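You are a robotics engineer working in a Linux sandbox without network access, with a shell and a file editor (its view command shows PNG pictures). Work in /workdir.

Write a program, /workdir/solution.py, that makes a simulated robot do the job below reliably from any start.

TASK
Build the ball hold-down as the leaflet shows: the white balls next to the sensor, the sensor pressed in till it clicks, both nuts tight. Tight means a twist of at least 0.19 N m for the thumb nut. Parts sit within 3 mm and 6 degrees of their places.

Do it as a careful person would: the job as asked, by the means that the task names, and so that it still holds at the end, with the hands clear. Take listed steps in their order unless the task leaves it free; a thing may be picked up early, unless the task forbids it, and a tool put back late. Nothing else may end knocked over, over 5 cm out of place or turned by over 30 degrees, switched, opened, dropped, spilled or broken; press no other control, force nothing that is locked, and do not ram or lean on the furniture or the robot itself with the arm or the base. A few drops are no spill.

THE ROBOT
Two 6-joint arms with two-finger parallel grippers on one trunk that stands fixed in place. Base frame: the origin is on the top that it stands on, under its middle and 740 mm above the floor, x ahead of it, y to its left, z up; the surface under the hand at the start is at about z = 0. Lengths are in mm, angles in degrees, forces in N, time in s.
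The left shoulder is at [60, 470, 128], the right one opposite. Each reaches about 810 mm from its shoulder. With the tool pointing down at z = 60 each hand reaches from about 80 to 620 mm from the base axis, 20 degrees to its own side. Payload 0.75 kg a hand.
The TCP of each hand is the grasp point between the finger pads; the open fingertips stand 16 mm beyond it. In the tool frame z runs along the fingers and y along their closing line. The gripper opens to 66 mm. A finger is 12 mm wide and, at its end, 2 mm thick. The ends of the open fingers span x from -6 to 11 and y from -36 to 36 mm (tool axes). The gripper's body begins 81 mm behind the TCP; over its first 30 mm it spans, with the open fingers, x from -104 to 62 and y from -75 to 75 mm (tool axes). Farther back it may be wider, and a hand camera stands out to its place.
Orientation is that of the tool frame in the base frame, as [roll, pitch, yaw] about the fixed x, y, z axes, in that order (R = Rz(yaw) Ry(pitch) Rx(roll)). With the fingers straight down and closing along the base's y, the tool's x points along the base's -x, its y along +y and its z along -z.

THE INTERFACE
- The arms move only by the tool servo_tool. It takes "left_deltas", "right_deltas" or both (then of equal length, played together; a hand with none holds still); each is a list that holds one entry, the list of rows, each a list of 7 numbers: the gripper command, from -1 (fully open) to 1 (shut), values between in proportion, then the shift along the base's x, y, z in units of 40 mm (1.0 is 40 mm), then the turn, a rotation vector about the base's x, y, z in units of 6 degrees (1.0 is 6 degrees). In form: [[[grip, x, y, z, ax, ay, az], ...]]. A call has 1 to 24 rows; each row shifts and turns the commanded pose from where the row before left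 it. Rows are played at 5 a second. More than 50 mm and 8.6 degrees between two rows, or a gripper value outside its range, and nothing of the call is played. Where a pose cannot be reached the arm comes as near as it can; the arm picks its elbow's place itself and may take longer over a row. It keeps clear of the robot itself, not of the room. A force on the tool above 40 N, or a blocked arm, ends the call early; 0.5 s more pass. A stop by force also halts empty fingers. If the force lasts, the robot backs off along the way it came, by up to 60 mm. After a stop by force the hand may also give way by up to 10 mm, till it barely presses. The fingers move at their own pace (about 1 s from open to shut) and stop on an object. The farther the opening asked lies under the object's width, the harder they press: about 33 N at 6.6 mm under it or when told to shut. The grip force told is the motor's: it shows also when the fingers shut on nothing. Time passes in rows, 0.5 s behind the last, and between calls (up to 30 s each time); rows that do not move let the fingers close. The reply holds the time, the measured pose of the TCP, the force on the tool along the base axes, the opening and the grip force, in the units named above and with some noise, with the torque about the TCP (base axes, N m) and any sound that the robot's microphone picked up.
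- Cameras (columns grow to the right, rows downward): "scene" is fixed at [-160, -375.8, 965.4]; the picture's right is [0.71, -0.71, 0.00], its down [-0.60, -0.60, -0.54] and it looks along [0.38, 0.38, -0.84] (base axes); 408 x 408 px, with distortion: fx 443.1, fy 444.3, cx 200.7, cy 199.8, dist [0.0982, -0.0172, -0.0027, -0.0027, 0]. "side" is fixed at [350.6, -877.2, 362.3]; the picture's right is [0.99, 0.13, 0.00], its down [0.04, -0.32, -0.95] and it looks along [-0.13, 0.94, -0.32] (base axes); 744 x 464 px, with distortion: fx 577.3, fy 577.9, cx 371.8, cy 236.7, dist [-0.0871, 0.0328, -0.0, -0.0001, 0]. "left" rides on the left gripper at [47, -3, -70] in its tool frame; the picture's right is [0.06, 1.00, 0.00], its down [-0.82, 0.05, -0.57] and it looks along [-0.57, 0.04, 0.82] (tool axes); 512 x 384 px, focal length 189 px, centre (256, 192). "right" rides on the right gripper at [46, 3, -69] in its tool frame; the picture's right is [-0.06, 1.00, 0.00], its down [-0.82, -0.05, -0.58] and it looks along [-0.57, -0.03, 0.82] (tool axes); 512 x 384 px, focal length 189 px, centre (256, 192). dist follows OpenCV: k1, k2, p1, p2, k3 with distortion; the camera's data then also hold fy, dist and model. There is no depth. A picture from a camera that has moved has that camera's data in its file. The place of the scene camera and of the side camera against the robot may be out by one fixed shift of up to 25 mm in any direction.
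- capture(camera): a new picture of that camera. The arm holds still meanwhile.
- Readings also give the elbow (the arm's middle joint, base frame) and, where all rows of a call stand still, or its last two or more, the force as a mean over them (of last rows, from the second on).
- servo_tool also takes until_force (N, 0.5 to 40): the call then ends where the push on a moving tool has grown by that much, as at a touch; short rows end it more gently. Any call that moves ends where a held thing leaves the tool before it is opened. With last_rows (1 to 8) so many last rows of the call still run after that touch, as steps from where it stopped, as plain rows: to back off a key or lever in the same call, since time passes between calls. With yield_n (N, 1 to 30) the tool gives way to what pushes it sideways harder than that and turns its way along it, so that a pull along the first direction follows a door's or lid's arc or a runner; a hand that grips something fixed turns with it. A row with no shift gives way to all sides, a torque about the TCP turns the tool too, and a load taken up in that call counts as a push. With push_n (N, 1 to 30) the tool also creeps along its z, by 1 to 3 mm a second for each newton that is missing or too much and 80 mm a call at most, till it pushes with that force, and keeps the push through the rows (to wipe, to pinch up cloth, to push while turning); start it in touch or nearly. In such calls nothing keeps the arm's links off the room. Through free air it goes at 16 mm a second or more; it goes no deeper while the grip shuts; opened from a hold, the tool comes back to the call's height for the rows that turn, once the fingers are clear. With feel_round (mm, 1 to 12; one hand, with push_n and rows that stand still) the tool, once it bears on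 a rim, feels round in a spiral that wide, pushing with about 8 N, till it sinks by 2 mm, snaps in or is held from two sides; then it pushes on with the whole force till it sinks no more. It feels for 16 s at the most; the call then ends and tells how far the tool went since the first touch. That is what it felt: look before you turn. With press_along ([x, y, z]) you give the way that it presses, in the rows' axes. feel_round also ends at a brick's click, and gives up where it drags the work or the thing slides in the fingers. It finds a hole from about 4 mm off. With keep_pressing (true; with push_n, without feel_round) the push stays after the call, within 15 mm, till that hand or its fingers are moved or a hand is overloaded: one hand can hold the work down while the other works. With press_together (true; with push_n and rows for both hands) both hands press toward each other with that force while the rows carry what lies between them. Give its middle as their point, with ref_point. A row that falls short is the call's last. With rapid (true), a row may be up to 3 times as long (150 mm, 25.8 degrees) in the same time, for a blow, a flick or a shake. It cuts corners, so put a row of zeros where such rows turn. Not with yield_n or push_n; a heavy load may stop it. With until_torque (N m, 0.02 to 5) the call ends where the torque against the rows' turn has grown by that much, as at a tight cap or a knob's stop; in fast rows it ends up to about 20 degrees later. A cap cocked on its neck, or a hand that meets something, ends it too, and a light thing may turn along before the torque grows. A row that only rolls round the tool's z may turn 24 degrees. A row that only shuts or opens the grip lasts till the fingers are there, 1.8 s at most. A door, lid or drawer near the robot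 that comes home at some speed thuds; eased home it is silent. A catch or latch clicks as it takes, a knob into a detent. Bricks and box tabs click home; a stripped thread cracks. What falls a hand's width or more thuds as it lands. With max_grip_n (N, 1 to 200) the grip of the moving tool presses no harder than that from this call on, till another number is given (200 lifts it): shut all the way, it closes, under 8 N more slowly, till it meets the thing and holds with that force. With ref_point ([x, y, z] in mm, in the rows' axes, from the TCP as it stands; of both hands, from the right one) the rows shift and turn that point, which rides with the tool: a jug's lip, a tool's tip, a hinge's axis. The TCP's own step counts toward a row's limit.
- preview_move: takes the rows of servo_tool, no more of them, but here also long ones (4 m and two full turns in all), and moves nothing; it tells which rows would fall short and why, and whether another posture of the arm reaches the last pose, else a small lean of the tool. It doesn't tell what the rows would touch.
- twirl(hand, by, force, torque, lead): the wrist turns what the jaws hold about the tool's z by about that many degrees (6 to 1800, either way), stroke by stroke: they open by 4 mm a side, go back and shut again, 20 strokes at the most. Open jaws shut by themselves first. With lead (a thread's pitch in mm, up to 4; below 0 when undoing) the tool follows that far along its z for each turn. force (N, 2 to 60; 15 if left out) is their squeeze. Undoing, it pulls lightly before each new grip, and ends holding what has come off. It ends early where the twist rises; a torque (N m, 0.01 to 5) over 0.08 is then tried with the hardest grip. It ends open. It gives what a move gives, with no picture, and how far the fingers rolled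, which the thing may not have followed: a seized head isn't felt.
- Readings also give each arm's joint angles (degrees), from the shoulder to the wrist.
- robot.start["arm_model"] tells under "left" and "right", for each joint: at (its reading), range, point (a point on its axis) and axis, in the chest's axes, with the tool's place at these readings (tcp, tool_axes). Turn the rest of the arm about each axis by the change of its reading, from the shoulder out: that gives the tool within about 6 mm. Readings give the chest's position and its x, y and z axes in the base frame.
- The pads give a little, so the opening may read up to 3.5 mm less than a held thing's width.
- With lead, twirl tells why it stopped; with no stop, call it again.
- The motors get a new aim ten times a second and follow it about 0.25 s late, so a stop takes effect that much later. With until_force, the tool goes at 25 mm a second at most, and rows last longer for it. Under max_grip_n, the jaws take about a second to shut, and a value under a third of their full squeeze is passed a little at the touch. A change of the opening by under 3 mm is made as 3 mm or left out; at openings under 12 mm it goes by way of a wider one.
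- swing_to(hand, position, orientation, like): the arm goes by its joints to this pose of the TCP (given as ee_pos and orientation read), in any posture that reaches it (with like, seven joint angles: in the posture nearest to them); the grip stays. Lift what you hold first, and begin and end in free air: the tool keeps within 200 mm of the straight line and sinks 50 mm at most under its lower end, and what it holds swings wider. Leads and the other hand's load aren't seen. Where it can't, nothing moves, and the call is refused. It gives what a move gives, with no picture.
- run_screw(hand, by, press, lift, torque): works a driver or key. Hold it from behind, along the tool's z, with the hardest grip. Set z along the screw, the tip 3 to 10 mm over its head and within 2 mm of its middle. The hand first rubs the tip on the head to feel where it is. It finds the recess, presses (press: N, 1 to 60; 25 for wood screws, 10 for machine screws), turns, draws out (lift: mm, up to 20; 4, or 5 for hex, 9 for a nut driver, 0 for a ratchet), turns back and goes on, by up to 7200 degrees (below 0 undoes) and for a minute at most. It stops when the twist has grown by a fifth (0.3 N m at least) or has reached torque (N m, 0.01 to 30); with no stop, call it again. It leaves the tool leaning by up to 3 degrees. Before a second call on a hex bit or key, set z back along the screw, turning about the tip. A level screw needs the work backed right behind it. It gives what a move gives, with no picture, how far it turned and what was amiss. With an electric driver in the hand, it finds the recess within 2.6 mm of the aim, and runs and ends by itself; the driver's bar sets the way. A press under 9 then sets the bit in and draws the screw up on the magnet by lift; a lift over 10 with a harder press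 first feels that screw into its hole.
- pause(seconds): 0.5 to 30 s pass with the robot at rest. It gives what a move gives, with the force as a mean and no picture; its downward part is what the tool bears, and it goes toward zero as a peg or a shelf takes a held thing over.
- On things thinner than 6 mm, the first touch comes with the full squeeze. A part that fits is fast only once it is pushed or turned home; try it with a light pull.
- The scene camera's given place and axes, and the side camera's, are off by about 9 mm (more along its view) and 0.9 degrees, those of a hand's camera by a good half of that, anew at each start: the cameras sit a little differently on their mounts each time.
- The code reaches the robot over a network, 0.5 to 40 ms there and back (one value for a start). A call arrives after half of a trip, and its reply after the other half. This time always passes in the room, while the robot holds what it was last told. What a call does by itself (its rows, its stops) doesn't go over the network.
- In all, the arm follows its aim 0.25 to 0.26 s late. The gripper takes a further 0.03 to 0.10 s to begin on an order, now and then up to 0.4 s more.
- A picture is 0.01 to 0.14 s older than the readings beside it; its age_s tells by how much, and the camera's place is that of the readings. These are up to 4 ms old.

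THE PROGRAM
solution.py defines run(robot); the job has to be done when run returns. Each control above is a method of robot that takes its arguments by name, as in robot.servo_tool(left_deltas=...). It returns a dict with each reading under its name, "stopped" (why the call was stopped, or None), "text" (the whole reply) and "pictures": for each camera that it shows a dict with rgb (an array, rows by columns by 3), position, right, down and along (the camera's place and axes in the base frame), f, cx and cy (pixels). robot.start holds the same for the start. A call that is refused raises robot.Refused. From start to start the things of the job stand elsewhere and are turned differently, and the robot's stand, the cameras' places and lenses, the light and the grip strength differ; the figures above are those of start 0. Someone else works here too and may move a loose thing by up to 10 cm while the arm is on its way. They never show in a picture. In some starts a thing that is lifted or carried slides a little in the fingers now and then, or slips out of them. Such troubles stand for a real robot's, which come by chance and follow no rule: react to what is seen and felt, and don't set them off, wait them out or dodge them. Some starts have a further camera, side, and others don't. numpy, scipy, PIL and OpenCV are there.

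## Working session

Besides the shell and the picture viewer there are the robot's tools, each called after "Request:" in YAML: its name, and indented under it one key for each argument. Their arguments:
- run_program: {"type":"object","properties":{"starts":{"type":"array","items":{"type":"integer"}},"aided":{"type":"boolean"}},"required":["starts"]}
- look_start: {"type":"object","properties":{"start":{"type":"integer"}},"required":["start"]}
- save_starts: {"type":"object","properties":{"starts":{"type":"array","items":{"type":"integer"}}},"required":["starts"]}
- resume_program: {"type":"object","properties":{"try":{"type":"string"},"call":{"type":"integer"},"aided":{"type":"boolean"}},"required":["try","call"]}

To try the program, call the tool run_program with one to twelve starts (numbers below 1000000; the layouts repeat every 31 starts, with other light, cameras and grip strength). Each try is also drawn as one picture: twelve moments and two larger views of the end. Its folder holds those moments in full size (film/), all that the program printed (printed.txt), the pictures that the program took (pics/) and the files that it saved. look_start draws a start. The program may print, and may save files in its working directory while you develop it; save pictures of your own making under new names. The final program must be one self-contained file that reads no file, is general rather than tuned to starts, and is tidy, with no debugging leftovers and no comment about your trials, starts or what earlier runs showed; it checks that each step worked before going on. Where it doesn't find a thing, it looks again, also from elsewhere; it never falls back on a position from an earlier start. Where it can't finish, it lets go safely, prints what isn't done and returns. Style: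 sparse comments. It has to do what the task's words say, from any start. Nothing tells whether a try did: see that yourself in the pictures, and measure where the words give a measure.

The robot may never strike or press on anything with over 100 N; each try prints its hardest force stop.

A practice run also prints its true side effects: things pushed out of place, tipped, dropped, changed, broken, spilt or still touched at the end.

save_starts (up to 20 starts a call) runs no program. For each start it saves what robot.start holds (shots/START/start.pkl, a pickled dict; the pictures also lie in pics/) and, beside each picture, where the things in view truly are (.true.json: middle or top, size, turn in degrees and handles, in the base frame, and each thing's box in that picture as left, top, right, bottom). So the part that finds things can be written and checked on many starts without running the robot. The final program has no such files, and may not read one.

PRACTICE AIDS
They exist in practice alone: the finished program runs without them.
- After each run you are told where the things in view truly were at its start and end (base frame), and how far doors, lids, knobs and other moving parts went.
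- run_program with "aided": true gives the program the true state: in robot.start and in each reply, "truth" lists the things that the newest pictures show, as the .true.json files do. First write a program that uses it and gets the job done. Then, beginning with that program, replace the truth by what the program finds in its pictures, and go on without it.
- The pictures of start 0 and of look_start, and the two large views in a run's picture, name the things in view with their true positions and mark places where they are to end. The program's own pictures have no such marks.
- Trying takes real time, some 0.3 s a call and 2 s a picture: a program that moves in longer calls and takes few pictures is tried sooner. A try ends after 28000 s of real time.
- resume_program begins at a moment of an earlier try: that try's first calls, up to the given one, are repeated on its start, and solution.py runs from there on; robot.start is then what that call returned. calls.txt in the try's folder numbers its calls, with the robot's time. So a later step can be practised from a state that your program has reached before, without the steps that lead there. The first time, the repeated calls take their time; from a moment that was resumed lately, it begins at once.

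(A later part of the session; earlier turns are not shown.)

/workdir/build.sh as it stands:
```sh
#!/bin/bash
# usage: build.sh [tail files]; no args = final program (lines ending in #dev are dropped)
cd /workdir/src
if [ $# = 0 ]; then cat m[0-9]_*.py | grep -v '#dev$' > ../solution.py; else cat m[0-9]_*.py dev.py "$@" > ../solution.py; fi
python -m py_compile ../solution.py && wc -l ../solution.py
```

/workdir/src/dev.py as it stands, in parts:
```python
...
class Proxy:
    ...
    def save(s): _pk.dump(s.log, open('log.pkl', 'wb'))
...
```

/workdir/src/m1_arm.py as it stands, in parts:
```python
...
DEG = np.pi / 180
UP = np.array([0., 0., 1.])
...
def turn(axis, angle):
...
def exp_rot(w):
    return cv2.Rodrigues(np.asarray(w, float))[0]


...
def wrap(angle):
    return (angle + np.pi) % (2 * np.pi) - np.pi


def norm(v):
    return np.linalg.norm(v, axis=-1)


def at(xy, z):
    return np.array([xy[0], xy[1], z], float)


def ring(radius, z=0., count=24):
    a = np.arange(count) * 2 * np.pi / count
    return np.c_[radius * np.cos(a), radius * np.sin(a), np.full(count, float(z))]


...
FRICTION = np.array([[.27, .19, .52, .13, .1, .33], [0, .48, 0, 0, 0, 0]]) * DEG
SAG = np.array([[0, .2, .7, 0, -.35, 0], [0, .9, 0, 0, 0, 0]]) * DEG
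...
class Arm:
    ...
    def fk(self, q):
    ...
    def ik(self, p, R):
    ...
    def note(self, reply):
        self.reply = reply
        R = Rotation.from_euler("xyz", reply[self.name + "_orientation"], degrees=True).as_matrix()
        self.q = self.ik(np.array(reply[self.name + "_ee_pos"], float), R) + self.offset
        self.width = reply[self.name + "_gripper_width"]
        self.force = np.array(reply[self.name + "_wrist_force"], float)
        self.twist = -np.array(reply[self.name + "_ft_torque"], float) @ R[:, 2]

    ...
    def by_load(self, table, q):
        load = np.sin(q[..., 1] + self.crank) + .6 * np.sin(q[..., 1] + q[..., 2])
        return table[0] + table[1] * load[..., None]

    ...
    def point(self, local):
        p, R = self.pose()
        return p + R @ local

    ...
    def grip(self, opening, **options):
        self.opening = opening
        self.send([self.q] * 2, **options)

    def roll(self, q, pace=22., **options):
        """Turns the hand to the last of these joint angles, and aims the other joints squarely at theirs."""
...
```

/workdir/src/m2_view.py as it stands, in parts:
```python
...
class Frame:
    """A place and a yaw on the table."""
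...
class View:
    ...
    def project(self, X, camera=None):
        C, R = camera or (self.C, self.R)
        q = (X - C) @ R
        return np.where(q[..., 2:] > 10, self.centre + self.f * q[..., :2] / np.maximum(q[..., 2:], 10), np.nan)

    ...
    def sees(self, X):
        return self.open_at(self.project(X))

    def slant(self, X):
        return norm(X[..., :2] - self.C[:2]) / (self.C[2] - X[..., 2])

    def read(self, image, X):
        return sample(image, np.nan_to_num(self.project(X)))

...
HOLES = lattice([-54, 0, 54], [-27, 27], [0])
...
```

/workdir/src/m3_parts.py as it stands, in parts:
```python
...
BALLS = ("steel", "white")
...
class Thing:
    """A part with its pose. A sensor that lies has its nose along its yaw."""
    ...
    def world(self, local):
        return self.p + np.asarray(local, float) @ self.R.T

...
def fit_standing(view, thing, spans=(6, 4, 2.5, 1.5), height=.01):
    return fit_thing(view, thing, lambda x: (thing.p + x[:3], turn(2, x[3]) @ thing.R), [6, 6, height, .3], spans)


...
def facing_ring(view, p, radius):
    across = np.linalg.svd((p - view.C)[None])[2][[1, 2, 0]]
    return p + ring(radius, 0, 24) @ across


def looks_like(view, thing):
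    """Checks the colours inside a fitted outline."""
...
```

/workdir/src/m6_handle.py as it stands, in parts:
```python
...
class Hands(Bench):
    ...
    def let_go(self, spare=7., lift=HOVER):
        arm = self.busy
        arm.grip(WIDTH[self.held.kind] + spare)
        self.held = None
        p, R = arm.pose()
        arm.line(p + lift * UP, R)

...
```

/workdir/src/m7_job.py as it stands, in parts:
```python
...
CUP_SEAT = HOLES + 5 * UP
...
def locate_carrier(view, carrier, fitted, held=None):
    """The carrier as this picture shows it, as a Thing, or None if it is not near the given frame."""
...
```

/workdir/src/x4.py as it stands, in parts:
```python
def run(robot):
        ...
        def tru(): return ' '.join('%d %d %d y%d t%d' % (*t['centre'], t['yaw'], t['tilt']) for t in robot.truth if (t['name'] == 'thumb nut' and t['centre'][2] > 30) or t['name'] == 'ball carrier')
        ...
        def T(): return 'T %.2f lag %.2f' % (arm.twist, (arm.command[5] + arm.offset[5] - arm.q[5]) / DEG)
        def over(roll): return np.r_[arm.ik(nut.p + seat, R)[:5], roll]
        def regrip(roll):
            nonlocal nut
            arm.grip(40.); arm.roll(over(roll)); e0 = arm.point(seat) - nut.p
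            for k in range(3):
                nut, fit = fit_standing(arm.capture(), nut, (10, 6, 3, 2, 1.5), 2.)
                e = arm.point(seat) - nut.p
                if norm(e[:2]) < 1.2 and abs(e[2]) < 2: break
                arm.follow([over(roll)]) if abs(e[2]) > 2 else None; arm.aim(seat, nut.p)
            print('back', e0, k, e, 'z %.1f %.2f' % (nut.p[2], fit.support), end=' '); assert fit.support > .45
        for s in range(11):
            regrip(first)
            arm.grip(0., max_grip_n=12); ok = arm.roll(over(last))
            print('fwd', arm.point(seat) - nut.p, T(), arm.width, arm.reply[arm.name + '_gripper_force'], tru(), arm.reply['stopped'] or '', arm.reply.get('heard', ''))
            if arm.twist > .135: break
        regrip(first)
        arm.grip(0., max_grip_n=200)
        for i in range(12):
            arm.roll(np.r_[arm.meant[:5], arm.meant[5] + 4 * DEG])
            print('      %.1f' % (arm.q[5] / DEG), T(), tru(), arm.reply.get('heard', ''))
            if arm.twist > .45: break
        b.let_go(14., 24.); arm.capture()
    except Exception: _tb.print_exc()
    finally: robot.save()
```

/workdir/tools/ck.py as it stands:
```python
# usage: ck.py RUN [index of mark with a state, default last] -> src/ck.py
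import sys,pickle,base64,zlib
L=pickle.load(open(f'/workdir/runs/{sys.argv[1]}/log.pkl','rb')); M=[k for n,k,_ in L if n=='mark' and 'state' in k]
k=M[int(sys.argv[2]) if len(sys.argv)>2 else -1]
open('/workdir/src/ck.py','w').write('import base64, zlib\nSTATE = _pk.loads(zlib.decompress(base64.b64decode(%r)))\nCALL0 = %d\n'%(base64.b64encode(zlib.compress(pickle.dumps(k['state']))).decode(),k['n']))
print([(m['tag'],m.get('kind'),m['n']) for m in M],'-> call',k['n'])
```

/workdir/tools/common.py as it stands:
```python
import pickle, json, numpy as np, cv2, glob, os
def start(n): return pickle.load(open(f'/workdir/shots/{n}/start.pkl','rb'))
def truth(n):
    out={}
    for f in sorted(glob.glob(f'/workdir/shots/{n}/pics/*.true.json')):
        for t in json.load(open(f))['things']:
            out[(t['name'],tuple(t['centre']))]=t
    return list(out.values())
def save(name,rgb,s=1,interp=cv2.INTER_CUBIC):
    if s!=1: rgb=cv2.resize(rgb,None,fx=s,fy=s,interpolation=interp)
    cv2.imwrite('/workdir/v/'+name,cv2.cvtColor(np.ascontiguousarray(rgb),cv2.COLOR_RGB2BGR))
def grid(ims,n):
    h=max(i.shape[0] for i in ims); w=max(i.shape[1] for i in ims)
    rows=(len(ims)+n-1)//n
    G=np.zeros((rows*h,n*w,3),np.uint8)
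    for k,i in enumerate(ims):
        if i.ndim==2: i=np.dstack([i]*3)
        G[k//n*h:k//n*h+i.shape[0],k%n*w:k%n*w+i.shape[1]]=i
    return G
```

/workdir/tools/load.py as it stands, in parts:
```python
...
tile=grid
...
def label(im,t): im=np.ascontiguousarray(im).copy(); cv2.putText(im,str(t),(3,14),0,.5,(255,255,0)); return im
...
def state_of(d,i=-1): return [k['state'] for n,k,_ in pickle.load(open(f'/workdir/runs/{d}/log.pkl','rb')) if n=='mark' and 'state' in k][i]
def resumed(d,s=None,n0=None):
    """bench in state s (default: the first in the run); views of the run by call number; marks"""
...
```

Request:
resume_program:
  try: "025_start29"
  call: 301
  aided: true

```text
start 29: the program ran to its end; ended at 609 s after 99 calls; force stops 0; side effects: hd cover is still touched; picture: runs/030_start29/film.png
truly, at the start (base frame, mm): ball carrier middle [298.0, 12.0, 31.0], turned -69.0 degrees; ball cup middle [94.0, 75.0, 11.0], turned -105.0 degrees; ball cup middle [117.0, -96.0, 11.0], turned 33.0 degrees; ball cup middle [236.0, 200.0, 11.0], turned -109.0 degrees; ball cup middle [212.0, 424.0, 11.0], turned -54.0 degrees; ball cup middle [540.0, 135.0, 11.0], turned -130.0 degrees; ball cup middle [447.0, 110.0, 11.0], turned -42.0 degrees; steel ball middle [290.0, -270.0, 22.0], turned -90.0 degrees; steel ball middle [178.0, -158.0, 13.0], turned 85.0 degrees; steel ball middle [296.0, -334.0, 25.0], turned 148.0 degrees; steel ball middle [126.0, -256.0, 13.0], turned -11.0 degrees; nylon ball middle [422.0, -111.0, 13.0], turned -97.0 degrees; nylon ball middle [174.0, -232.0, 13.0], turned -177.0 degrees; ball cover middle [390.0, 271.0, 14.0], turned -87.0 degrees; thumb nut middle [394.0, -208.0, 7.0],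 turned 150.0 degrees; thumb nut middle [433.0, -334.0, 7.0], turned -120.0 degrees
truly, at the end (base frame, mm): ball carrier middle [285.0, 7.0, 31.0], turned -77.0 degrees; ball cup middle [254.0, 20.0, 25.0], turned -83.0 degrees; ball cup middle [319.0, -20.0, 25.0], turned 25.0 degrees; ball cup middle [294.0, 85.0, 25.0], turned -116.0 degrees; ball cup middle [307.0, 33.0, 25.0], turned -73.0 degrees; ball cup middle [266.0, -32.0, 25.0], turned -75.0 degrees; ball cup middle [242.0, 73.0, 25.0], turned 43.0 degrees; steel ball middle [307.0, 33.0, 23.0], turned -81.0 degrees; steel ball middle [254.0, 20.0, 23.0], turned 56.0 degrees; steel ball middle [294.0, 85.0, 23.0], turned -136.0 degrees; steel ball middle [242.0, 73.0, 23.0], turned 17.0 degrees; nylon ball middle [266.0, -32.0, 23.0], turned -152.0 degrees; nylon ball middle [319.0, -20.0, 23.0], turned -156.0 degrees; ball cover middle [280.0, 27.0, 54.0], turned -77.0 degrees; thumb nut middle [302.0, -65.0, 52.0], turned 144.0 degrees; thumb nut middle [433.0, -334.0, 7.0], turned -120.0 degrees
(0, 0)  down nut [-0.1  0.2  3.4] [ 0.8  0.3 -4.6] [  0.5   0.3 -11.2]
       True 298 12 31 y-69 t0 324 -58 59 y169 t1
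back [-0.3  1.3  0.8] 0 [-0.1  0.7  1.8] z 57.5 0.87 fwd [-1.   0.1  0.7] T 0.04 lag 0.73 25.0 10.8 298 11 31 y-70 t0 323 -59 57 y-127 t0  
back [-0.8  0.3 -0.2] 1 [ 0.  -0.7  0.8] z 56.6 0.90 fwd [-0.3  0.3  0.2] T 0.04 lag 1.20 25.0 10.9 297 11 31 y-70 t0 323 -59 56 y-57 t0  
back [0.4 0.5 0.4] 1 [ 0.1 -0.3  1.1] z 56.1 0.90 fwd [-0.  -0.5  0. ] T 0.03 lag 0.84 25.0 9.6 297 10 31 y-70 t0 322 -60 56 y9 t0  
back [-0.2  0.2  0.3] 0 [0.  0.5 1.5] z 55.0 0.91 fwd [ 0.5 -0.8  0.9] T 0.06 lag 1.03 25.2 10.6 297 10 31 y-70 t0 322 -60 55 y71 t0  
back [0.3 0.3 1.7] 1 [-0.3 -0.1  0. ] z 54.1 0.83 fwd [-1.3 -2.3 -0.1] T 0.03 lag 0.79 25.0 11.4 296 9 31 y-71 t0 321 -61 54 y133 t0  
back [-0.6 -0.   1.2] 2 [-0.4 -0.5 -0.9] z 53.3 0.81 fwd [-0.5 -2.7 -1.8] T 0.09 lag 0.73 25.2 10.6 296 9 31 y-71 t0 320 -62 53 y-167 t0  
back [ 0.6 -0.7 -0.9] 1 [-0.2 -0.1  0.2] z 52.5 0.76 fwd [-0.4 -0.2 -0.5] T 0.03 lag 0.99 25.0 10.1 295 8 31 y-71 t0 319 -62 52 y-102 t0  
back [-1.  -0.7 -0.8] 0 [-0.2 -0.2 -0.2] z 51.8 0.71 fwd [-3.2  5.2  1. ] T 0.07 lag 0.17 19.5 11.2 294 4 31 y-73 t0 316 -68 52 y153 t0  
back [-0.8  0.9 -0.6] 1 [ 0.3 -0.7 -0. ] z 51.5 0.71 fwd [  7.4 -10.6  -1.8] T 0.03 lag 0.00 0.0 7.6 296 12 31 y-71 t0 320 -59 52 y149 t0 stopped in row 7 (right hand): the held thing left the tool; the commanded pose is now the measured one 
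back [11.4 -5.4  0.2] 2 [-2.1 -1.1  1. ] z 47.6 0.17 Traceback (most recent call last):
  File "solution.py", line 1558, in run
    regrip(first)
    ~~~~~~^^^^^^^
  File "solution.py", line 1556, in regrip
    print('back', e0, k, e, 'z %.1f %.2f' % (nut.p[2], fit.support), end=' '); assert fit.support > .45
                                                                                      ^^^^^^^^^^^^^^^^^
AssertionError
```

```bash
cd /workdir; head -9 runs/030_start29/printed.txt | cut -c1-150
```

```text
(0, 0)  down nut [-0.1  0.2  3.4] [ 0.8  0.3 -4.6] [  0.5   0.3 -11.2]
       True 298 12 31 y-69 t0 324 -58 59 y169 t1
back [-0.3  1.3  0.8] 0 [-0.1  0.7  1.8] z 57.5 0.87 fwd [-1.   0.1  0.7] T 0.04 lag 0.73 25.0 10.8 298 11 31 y-70 t0 323 -59 57 y-127 t0  
back [-0.8  0.3 -0.2] 1 [ 0.  -0.7  0.8] z 56.6 0.90 fwd [-0.3  0.3  0.2] T 0.04 lag 1.20 25.0 10.9 297 11 31 y-70 t0 323 -59 56 y-57 t0  
back [0.4 0.5 0.4] 1 [ 0.1 -0.3  1.1] z 56.1 0.90 fwd [-0.  -0.5  0. ] T 0.03 lag 0.84 25.0 9.6 297 10 31 y-70 t0 322 -60 56 y9 t0  
back [-0.2  0.2  0.3] 0 [0.  0.5 1.5] z 55.0 0.91 fwd [ 0.5 -0.8  0.9] T 0.06 lag 1.03 25.2 10.6 297 10 31 y-70 t0 322 -60 55 y71 t0  
back [0.3 0.3 1.7] 1 [-0.3 -0.1  0. ] z 54.1 0.83 fwd [-1.3 -2.3 -0.1] T 0.03 lag 0.79 25.0 11.4 296 9 31 y-71 t0 321 -61 54 y133 t0  
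back [-0.6 -0.   1.2] 2 [-0.4 -0.5 -0.9] z 53.3 0.81 fwd [-0.5 -2.7 -1.8] T 0.09 lag 0.73 25.2 10.6 296 9 31 y-71 t0 320 -62 53 y-167 t0  
back [ 0.6 -0.7 -0.9] 1 [-0.2 -0.1  0.2] z 52.5 0.76 fwd [-0.4 -0.2 -0.5] T 0.03 lag 0.99 25.0 10.1 295 8 31 y-71 t0 319 -62 52 y-102 t0  
```

```bash
cd /workdir
python - <<'EOF'
f='src/x4.py'; s=open(f).read()
a=s.index("        for s in range(11):"); b=s.index("        b.let_go(14.")
s=s[:a]+'''        done = False
        for s in range(11):
            regrip(first)
            arm.grip(0., max_grip_n=200)
            if nut.p[2] > 54.5:
                arm.roll(over(last)); print('fwd', arm.point(seat) - nut.p, T(), tru()); continue
            print()
            while arm.q[5] < last - 15 * DEG:
                ok = arm.roll(np.r_[arm.meant[:5], last], 8., until_torque=.15)
                print('   to %.0f' % (arm.q[5] / DEG), arm.point(seat) - nut.p, T(), arm.width, tru(), ok)
                if not ok:
                    for i in range(8):
                        arm.roll(np.r_[arm.meant[:5], arm.meant[5] + 3 * DEG], 1.)
                        print('      %.1f' % (arm.q[5] / DEG), T(), arm.force, arm.width, tru(), arm.reply.get('heard', ''))
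                        if i == 1 and arm.twist < .12: break
                    else: done = True; break
            if done: break
'''+s[b:]
open(f,'w').write(s)
EOF
./build.sh ck.py x4.py
```

```text
1576 ../solution.py
```

Request:
resume_program:
  try: "025_start29"
  call: 301
  aided: true

```text
start 29: the program ran to its end; ended at 625 s after 107 calls; force stops 0; side effects: none; picture: runs/031_start29/film.png
truly, at the start (base frame, mm): ball carrier middle [298.0, 12.0, 31.0], turned -69.0 degrees; ball cup middle [94.0, 75.0, 11.0], turned -105.0 degrees; ball cup middle [117.0, -96.0, 11.0], turned 33.0 degrees; ball cup middle [236.0, 200.0, 11.0], turned -109.0 degrees; ball cup middle [212.0, 424.0, 11.0], turned -54.0 degrees; ball cup middle [540.0, 135.0, 11.0], turned -130.0 degrees; ball cup middle [447.0, 110.0, 11.0], turned -42.0 degrees; steel ball middle [290.0, -270.0, 22.0], turned -90.0 degrees; steel ball middle [178.0, -158.0, 13.0], turned 85.0 degrees; steel ball middle [296.0, -334.0, 25.0], turned 148.0 degrees; steel ball middle [126.0, -256.0, 13.0], turned -11.0 degrees; nylon ball middle [422.0, -111.0, 13.0], turned -97.0 degrees; nylon ball middle [174.0, -232.0, 13.0], turned -177.0 degrees; ball cover middle [390.0, 271.0, 14.0], turned -87.0 degrees; thumb nut middle [394.0, -208.0, 7.0], turned 150.0 degrees; thumb nut middle [433.0, -334.0, 7.0], turned -120.0 degrees
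truly, at the end (base frame, mm): ball carrier middle [293.0, 7.0, 31.0], turned -73.0 degrees; ball cup middle [261.0, 18.0, 25.0], turned -79.0 degrees; ball cup middle [329.0, -18.0, 25.0], turned 31.0 degrees; ball cup middle [297.0, 85.0, 25.0], turned -112.0 degrees; ball cup middle [313.0, 33.0, 25.0], turned -69.0 degrees; ball cup middle [277.0, -34.0, 25.0], turned -70.0 degrees; ball cup middle [245.0, 69.0, 25.0], turned 47.0 degrees; steel ball middle [313.0, 33.0, 23.0], turned -77.0 degrees; steel ball middle [261.0, 18.0, 23.0], turned 60.0 degrees; steel ball middle [297.0, 85.0, 23.0], turned -132.0 degrees; steel ball middle [245.0, 69.0, 23.0], turned 21.0 degrees; nylon ball middle [277.0, -34.0, 23.0], turned -165.0 degrees; nylon ball middle [329.0, -18.0, 23.0], turned -125.0 degrees; ball cover middle [287.0, 26.0, 54.0], turned -73.0 degrees; thumb nut middle [315.0, -64.0, 52.0], turned 147.0 degrees; thumb nut middle [433.0, -334.0, 7.0], turned -120.0 degrees
(0, 0)  down nut [-0.3  0.4  3.6] [-0.3  0.  -3.2] [-0.1  0.4 -8.7]
       True 298 12 31 y-69 t0 324 -58 62 y170 t0
back [-0.1  1.1  2.1] 2 [0.5 0.8 8.9] z 57.5 0.85 fwd [-2.6 -1.8 -5.1] T 0.05 lag 0.82 297 10 32 y-70 t1 322 -60 59 y-128 t1
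back [-0.9 -1.4 -2.5] 1 [ 1.   0.  -0.7] z 56.8 0.89 fwd [-1.9 -0.7 -1.3] T 0.07 lag 1.05 295 8 31 y-71 t0 319 -62 57 y-66 t0
back [-0.2  1.1  0.4] 2 [0.3 0.2 2.4] z 55.9 0.92 fwd [-1.5 -1.3 -2. ] T 0.03 lag 0.69 294 8 31 y-72 t0 317 -62 57 y-5 t0
back [ 0.5  1.3 -0.5] 1 [-0.1  0.2  0.6] z 55.0 0.89 fwd [ 0.  -1.9 -0. ] T 0.05 lag 0.74 294 8 31 y-72 t0 317 -63 55 y56 t0
back [0.6 0.1 1.8] 2 [-0.3  0.7  0.6] z 54.0 0.88 
   to 149 [ 0.4 -0.3  0.6] T 0.04 lag 0.68 24.8 294 8 31 y-72 t0 317 -63 54 y117 t0 True
back [ 0.  -0.9 -0.2] 0 [-0.2 -1.2  0.4] z 53.4 0.82 
   to 149 [-1.4 -2.1 -0.1] T 0.05 lag 0.70 24.6 293 7 31 y-73 t0 315 -64 53 y178 t0 True
back [-0.9 -1.5  0.2] 0 [ 0.7 -0.1  0.8] z 52.8 0.77 
   to 149 [ 0.3 -0.1  0.4] T 0.03 lag 0.44 24.8 293 7 31 y-73 t0 315 -64 52 y-122 t0 True
back [-0.2 -0.7 -2.5] 0 [ 0.2 -0.9 -1.5] z 51.8 0.72 
   to -60 [ 0.2 -0.8 -1.6] T -0.18 lag 0.00 24.6 293 7 31 y-73 t0 315 -64 52 y154 t0 False
      -59.2 T 0.23 lag 2.20 [-0.8 -1.3  0.6] 24.6 293 7 31 y-73 t0 315 -64 52 y153 t0 
      -56.2 T 0.25 lag 2.22 [ 1.4 -0.9 -0.9] 24.6 293 7 31 y-73 t0 315 -64 52 y151 t0 
      -52.8 T 0.28 lag 1.79 [-0.5 -0.1  0.5] 24.6 293 7 31 y-73 t0 315 -64 52 y149 t0 
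      -50.3 T 0.31 lag 2.36 [ 0.6 -0.7  0.4] 24.6 293 7 31 y-73 t0 315 -64 52 y148 t0 
      -47.4 T 0.28 lag 2.45 [ 0.3 -0.2  0.4] 24.4 293 7 31 y-73 t0 315 -64 52 y147 t0 
      -43.9 T 0.22 lag 1.91 [0.4 0.  1.6] 24.6 293 7 31 y-73 t0 315 -64 52 y147 t0 
      -40.8 T 0.16 lag 1.88 [1.1 3.3 1.1] 24.6 293 7 31 y-73 t0 315 -64 52 y147 t0 
      -37.7 T 0.12 lag 1.79 [0.  0.8 0.3] 24.4 293 7 31 y-73 t0 315 -64 52 y147 t0
```

```bash
cd /workdir
cd tools; cat > t.py <<'EOF'
from load import *
s=state_of('025_start29',-1); b=resumed('031_start29',s,301); a=b.arms[1]; c=s['arms'][1]['command']; p,R=a.fk(c); nut=Thing('nut',np.array([323,-59.,62.5]),np.eye(3))
for n,(nm,k,rep) in b.replies.items():
    if nm=='servo_tool' and 'right_deltas' in k:
        for row in np.array(k['right_deltas'][0]): p=p+40*row[1:4]; R=exp_rot(row[4:]*6*DEG)@R
        a.note(rep); c=a.ik(p,R)
        if 312<n<345: print(n,len(k['right_deltas'][0]),'cmd z %.1f'%a.fk(c+a.offset)[0][2],'seat',a.point([0,0,13.]),'q-c',(wrap(a.q-a.offset-c)/DEG).round(2),'w',a.width,[t['centre'] for t in rep['truth'] if 'nut' in t['name'] and t['centre'][2]>30])
    elif 316<n<345 and nm=='capture':
        nut,f=fit_standing(b.V[n],nut,(10,6,3,2,1.5),2.); print(n,'   look',nut.p,'%.2f'%f.support)
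print(a.by_load(SAG,a.q)/DEG,a.by_load(FRICTION,a.q)/DEG)
EOF
python t.py | cut -c1-200
```

```text
313 2 cmd z 99.2 seat [323.49 -60.17  75.64] q-c [-0.32  0.65  0.99 -0.16 -0.25  0.41] w 24.6 [[325.0, -58.0, 74.0]]
314 2 cmd z 99.2 seat [322.43 -60.04  75.74] q-c [-0.33  0.58  1.09 -0.22 -0.43  0.33] w 24.6 [[324.0, -57.0, 74.0]]
315 5 cmd z 86.3 seat [322.74 -59.93  68.94] q-c [-0.35  0.59 -0.13 -0.22 -0.07  0.21] w 24.6 [[324.0, -57.0, 67.0]]
316 4 cmd z 82.1 seat [322.45 -60.29  63.44] q-c [-0.36  0.47  0.34 -0.2  -0.55  0.2 ] w 24.6 [[324.0, -58.0, 62.0]]
317 1 cmd z 82.1 seat [322.26 -60.19  63.14] q-c [-0.33  0.48  0.38 -0.2  -0.6   0.23] w 39.7 [[324.0, -58.0, 58.0]]
318 6 cmd z 88.5 seat [321.92 -57.84  63.12] q-c [-0.15  1.28  0.29  0.25 -0.08  0.58] w 39.7 [[324.0, -58.0, 58.0]]
319    look [321.94 -58.92  57.43] 0.85
320 2 cmd z 75.7 seat [321.88 -58.13  56.05] q-c [-0.14  1.03 -0.44  0.19  0.2   0.  ] w 39.7 [[324.0, -58.0, 58.0]]
321 2 cmd z 75.7 seat [319.88 -61.51  53.69] q-c [-0.14  1.1  -0.06  0.14  0.18  0.02] w 39.7 [[324.0, -58.0, 58.0]]
322 2 cmd z 75.7 seat [322.35 -58.49  52.04] q-c [-0.14  1.08  0.28  0.23 -0.4   0.04] w 39.7 [[324.0, -58.0, 58.0]]
323    look [322.15 -58.94  57.65] 0.92
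324 2 cmd z 98.8 seat [324.07 -57.12  62.31] q-c [-0.45  2.41  0.55  0.15 -0.12 -0.05] w 39.7 [[324.0, -58.0, 58.0]]
325 2 cmd z 98.7 seat [321.27 -57.99  63.63] q-c [-0.46  2.43  0.25  0.29  0.11 -0.21] w 39.7 [[324.0, -58.0, 58.0]]
326 2 cmd z 98.6 seat [322.04 -58.09  64.42] q-c [-0.44  2.29  0.32  0.51 -0.25 -0.33] w 39.7 [[324.0, -58.0, 58.0]]
327 2 cmd z 98.6 seat [322.49 -59.87  65.73] q-c [-0.44  2.11  0.37  0.26 -0.01 -0.33] w 39.7 [[324.0, -58.0, 58.0]]
328 2 cmd z 98.7 seat [322.51 -58.31  66.22] q-c [-0.38  2.15  0.21 -0.06  0.15 -0.19] w 39.7 [[324.0, -58.0, 58.0]]
329 2 cmd z 98.6 seat [322.51 -58.31  66.42] q-c [-0.38  2.14  0.19  0.27 -0.22 -0.19] w 39.7 [[324.0, -58.0, 58.0]]
330    look [321.98 -59.09  57.5 ] 0.85
331 2 cmd z 71.5 seat [319.47 -61.27  52.47] q-c [-0.32  0.98 -0.44  0.1   0.24 -0.34] w 39.7 [[324.0, -58.0, 58.0]]
332 2 cmd z 71.5 seat [321.31 -59.64  50.84] q-c [-0.31  0.96 -0.1   0.35 -0.11 -0.25] w 39.7 [[324.0, -58.0, 58.0]]
333 2 cmd z 71.6 seat [322.04 -59.1   50.53] q-c [-0.34  0.99 -0.08  0.4  -0.05 -0.28] w 39.7 [[324.0, -58.0, 58.0]]
334 1 cmd z 71.6 seat [322.83 -59.01  50.33] q-c [-0.27  0.98 -0.02  0.06 -0.25 -0.1 ] w 24.4 [[324.0, -58.0, 58.0]]
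335 15 cmd z 87.1 seat [319.33 -60.9   52.37] q-c [ 0.16  2.13  0.71  0.06  0.02 -0.82] w 24.6 [[322.0, -60.0, 59.0]]
336 1 cmd z 87.1 seat [319.8  -61.2   53.87] q-c [ 0.06  2.07  0.51  0.15  0.34 -0.36] w 39.5 [[322.0, -61.0, 57.0]]
337 15 cmd z 87.1 seat [321.04 -60.53  54.96] q-c [-0.02  1.98  0.44  0.13  0.13  0.67] w 39.5 [[322.0, -61.0, 57.0]]
338    look [319.25 -61.76  56.9 ] 0.92
339 2 cmd z 87.0 seat [320.28 -62.22  55.17] q-c [-0.06  1.94  0.48 -0.1  -0.31 -0.07] w 39.5 [[322.0, -61.0, 57.0]]
340 2 cmd z 87.0 seat [318.03 -61.79  55.38] q-c [-0.07  1.93  0.44  0.29 -0.04 -0.27] w 39.5 [[322.0, -61.0, 57.0]]
341 2 cmd z 87.0 seat [319.63 -61.13  55.56] q-c [-0.08  1.88  0.49  0.46 -0.18 -0.2 ] w 39.5 [[322.0, -61.0, 57.0]]
342 2 cmd z 87.0 seat [318.99 -63.29  55.69] q-c [-0.06  1.95  0.36  0.25  0.26 -0.23] w 39.5 [[322.0, -61.0, 57.0]]
343 2 cmd z 87.0 seat [320.28 -61.27  56.06] q-c [-0.05  1.9   0.35 -0.13  0.01 -0.21] w 39.5 [[322.0, -61.0, 57.0]]
344    look [319.24 -61.28  56.79] 0.89
[ 0.    1.28  0.7   0.   -0.35  0.  ] [0.27 0.76 0.52 0.13 0.1  0.33]
```

```bash
cd /workdir
cd tools; cat > t.py <<'EOF'
from load import *
ims=[]
for d in('024_start13','024_start29'):
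    b=resumed(d,state_of(d,-1)); S=[m for m in b.marks if m['tag']=='fetched' and m['kind'] in BALLS]
    for m in S[0],S[3],S[5]:
        n=[k for k in b.V if k>m['n']][1]; v=b.V[n]; c=Frame(*m['state']['carrier'])
        u=v.project(c.world(m['place'])); x0,y0=int(u[0])-130,max(0,int(u[1])-80)
        ims.append(label(cv2.resize(np.clip(v.rgb[y0:y0+220,x0:x0+260]*1.3,0,255).astype(np.uint8),None,fx=2,fy=2,interpolation=cv2.INTER_CUBIC),f'{d} {n}'))
save('a.png',tile(ims,3))
EOF
python t.py | cut -c1-200
```

```text
(no output)
```

View /workdir/v/a.png

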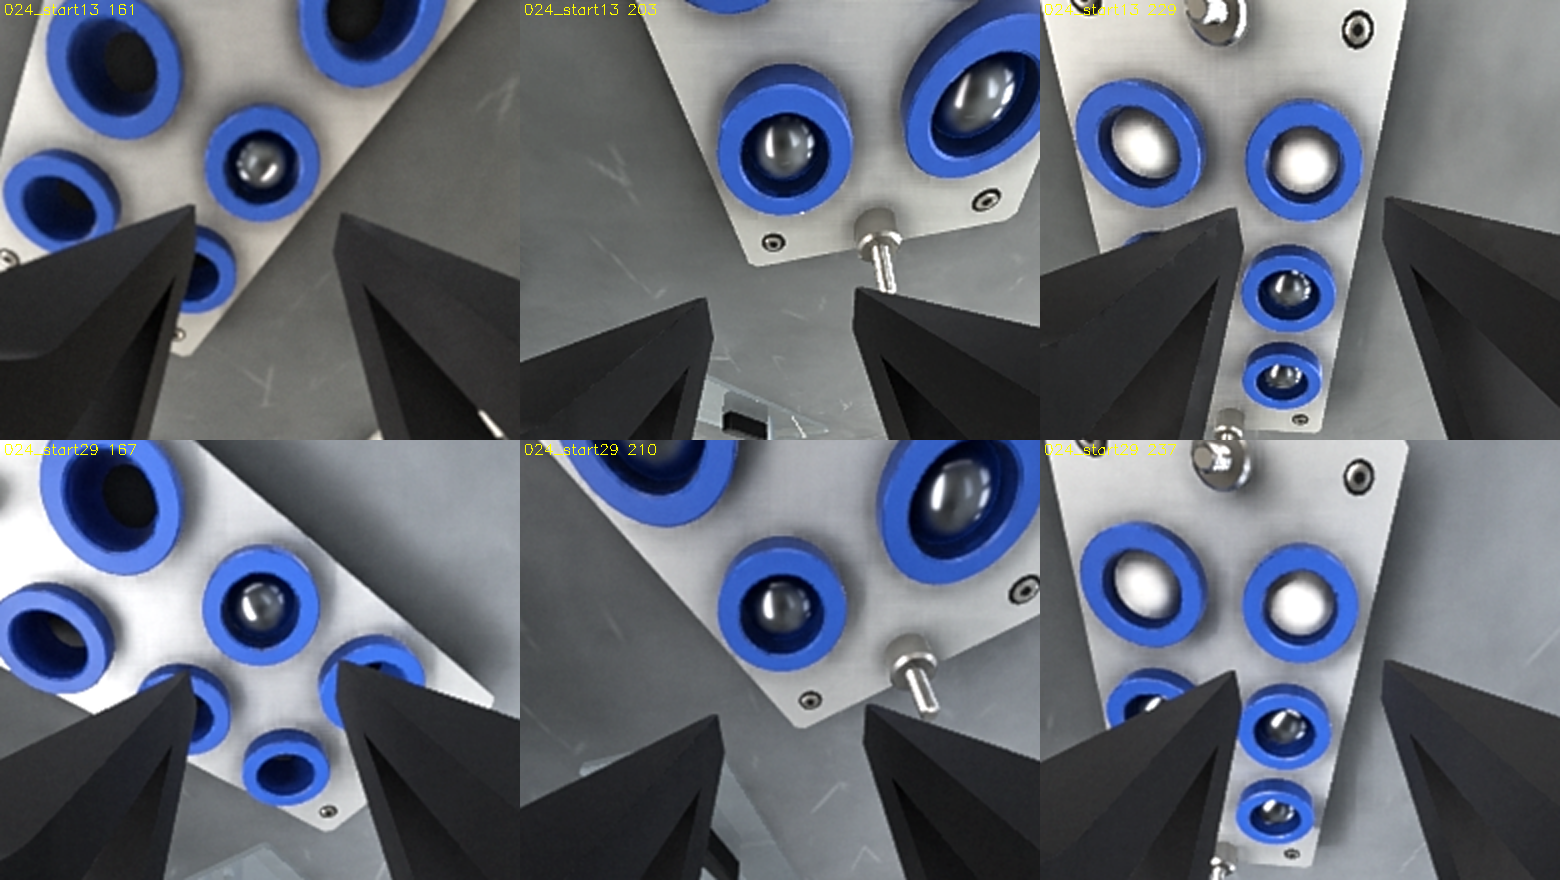

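```bash
cd /workdir/tools; cat > t.py <<'EOF'
from load import *
import collections
S=collections.defaultdict(list); CU=[]
for d in('024_start13','024_start29','014_start13','014_start29','013_start0','013_start5'):
    try: b=resumed(d,state_of(d,-1))
    except Exception as e: print(d,e); continue
    for n,v in b.V.items():
        T=v.truth or []
        if n<50 or v.width<30 or any(t['name']=='ball cover' and t['centre'][2]>30 for t in T): continue
        c=[t for t in T if t['name']=='ball carrier']
        if not c: continue
        c=c[0]; yaw=c['yaw']*DEG; C=Frame(at(np.array(c['centre'])-19.5*turn(2,yaw)[:,0],26),yaw); H=C.world(HOLES)
        cups=[i for i in range(6) if any(t['name']=='ball cup' and norm(t['centre']-H[i])<4 for t in T)]
        seen=locate_carrier(v,C,[Thing('cup',CUP_SEAT[i],np.eye(3)) for i in cups])
        if not seen or norm(v.C-C.origin)>220: continue
        for i in range(6):
            p=seen.world(HOLES[i]-3*UP)
            if v.slant(p)>.5 or not v.sees(p+ring(20,13)).all(): continue
            e=Thing('cup',seen.world(CUP_SEAT[i]),seen.R); th,f=fit_standing(v,e,(8,5,3,2,1.5),2.5); CU.append((i in cups,f.support,*(th.p-e.p),looks_like(v,th)))
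            if i not in cups: continue
            kind=[t['name'] for t in T if t['name'] in('steel ball','nylon ball') and norm(t['centre']-H[i])<6]
            g=np.concatenate([v.read(v.light+.7*v.red,facing_ring(v,p+4*UP,r)) for r in(1,2.5,4,5.5)])
            S[kind[0] if kind else 'empty'].append(np.r_[np.percentile(g,[25,50,75,95]),np.median(v.read(v.light,seen.world(HOLES[i]+ring(24))))])
for k,x in S.items(): x=np.array(x); print(k,len(x),'min',x.min(0),'med',np.median(x,0),'max',x.max(0))
CU=np.array(CU,float)
for o in(1,0): x=CU[CU[:,0]==o,1:]; print('cup',o,len(x),x.min(0),np.median(x,0),x.max(0))
EOF
python t.py | cut -c1-200
```

```text
empty 30 min [0.02 0.04 0.06 0.08 0.85] med [0.1  0.13 0.15 0.17 1.19] max [0.21 0.24 0.26 0.28 1.4 ]
steel ball 9 min [0.41 0.51 0.63 1.62 0.96] med [0.5  0.65 0.88 1.89 1.18] max [0.64 0.78 0.93 2.74 1.43]
nylon ball 11 min [1.72 1.86 1.91 1.96 0.83] med [2.14 2.2  2.25 2.29 1.13] max [2.17 2.37 2.46 2.5  1.18]
cup 1 50 [ 0.72 -0.58 -1.36 -3.66  1.  ] [ 0.86  0.03  0.02 -1.11  1.  ] [ 1.    0.74  1.08 -0.16  1.  ]
cup 0 3 [ 0.    0.   -1.93 -3.54  0.  ] [ 0.08  0.88 -0.55  0.    0.  ] [0.1  4.55 0.   3.05 1.  ]
```

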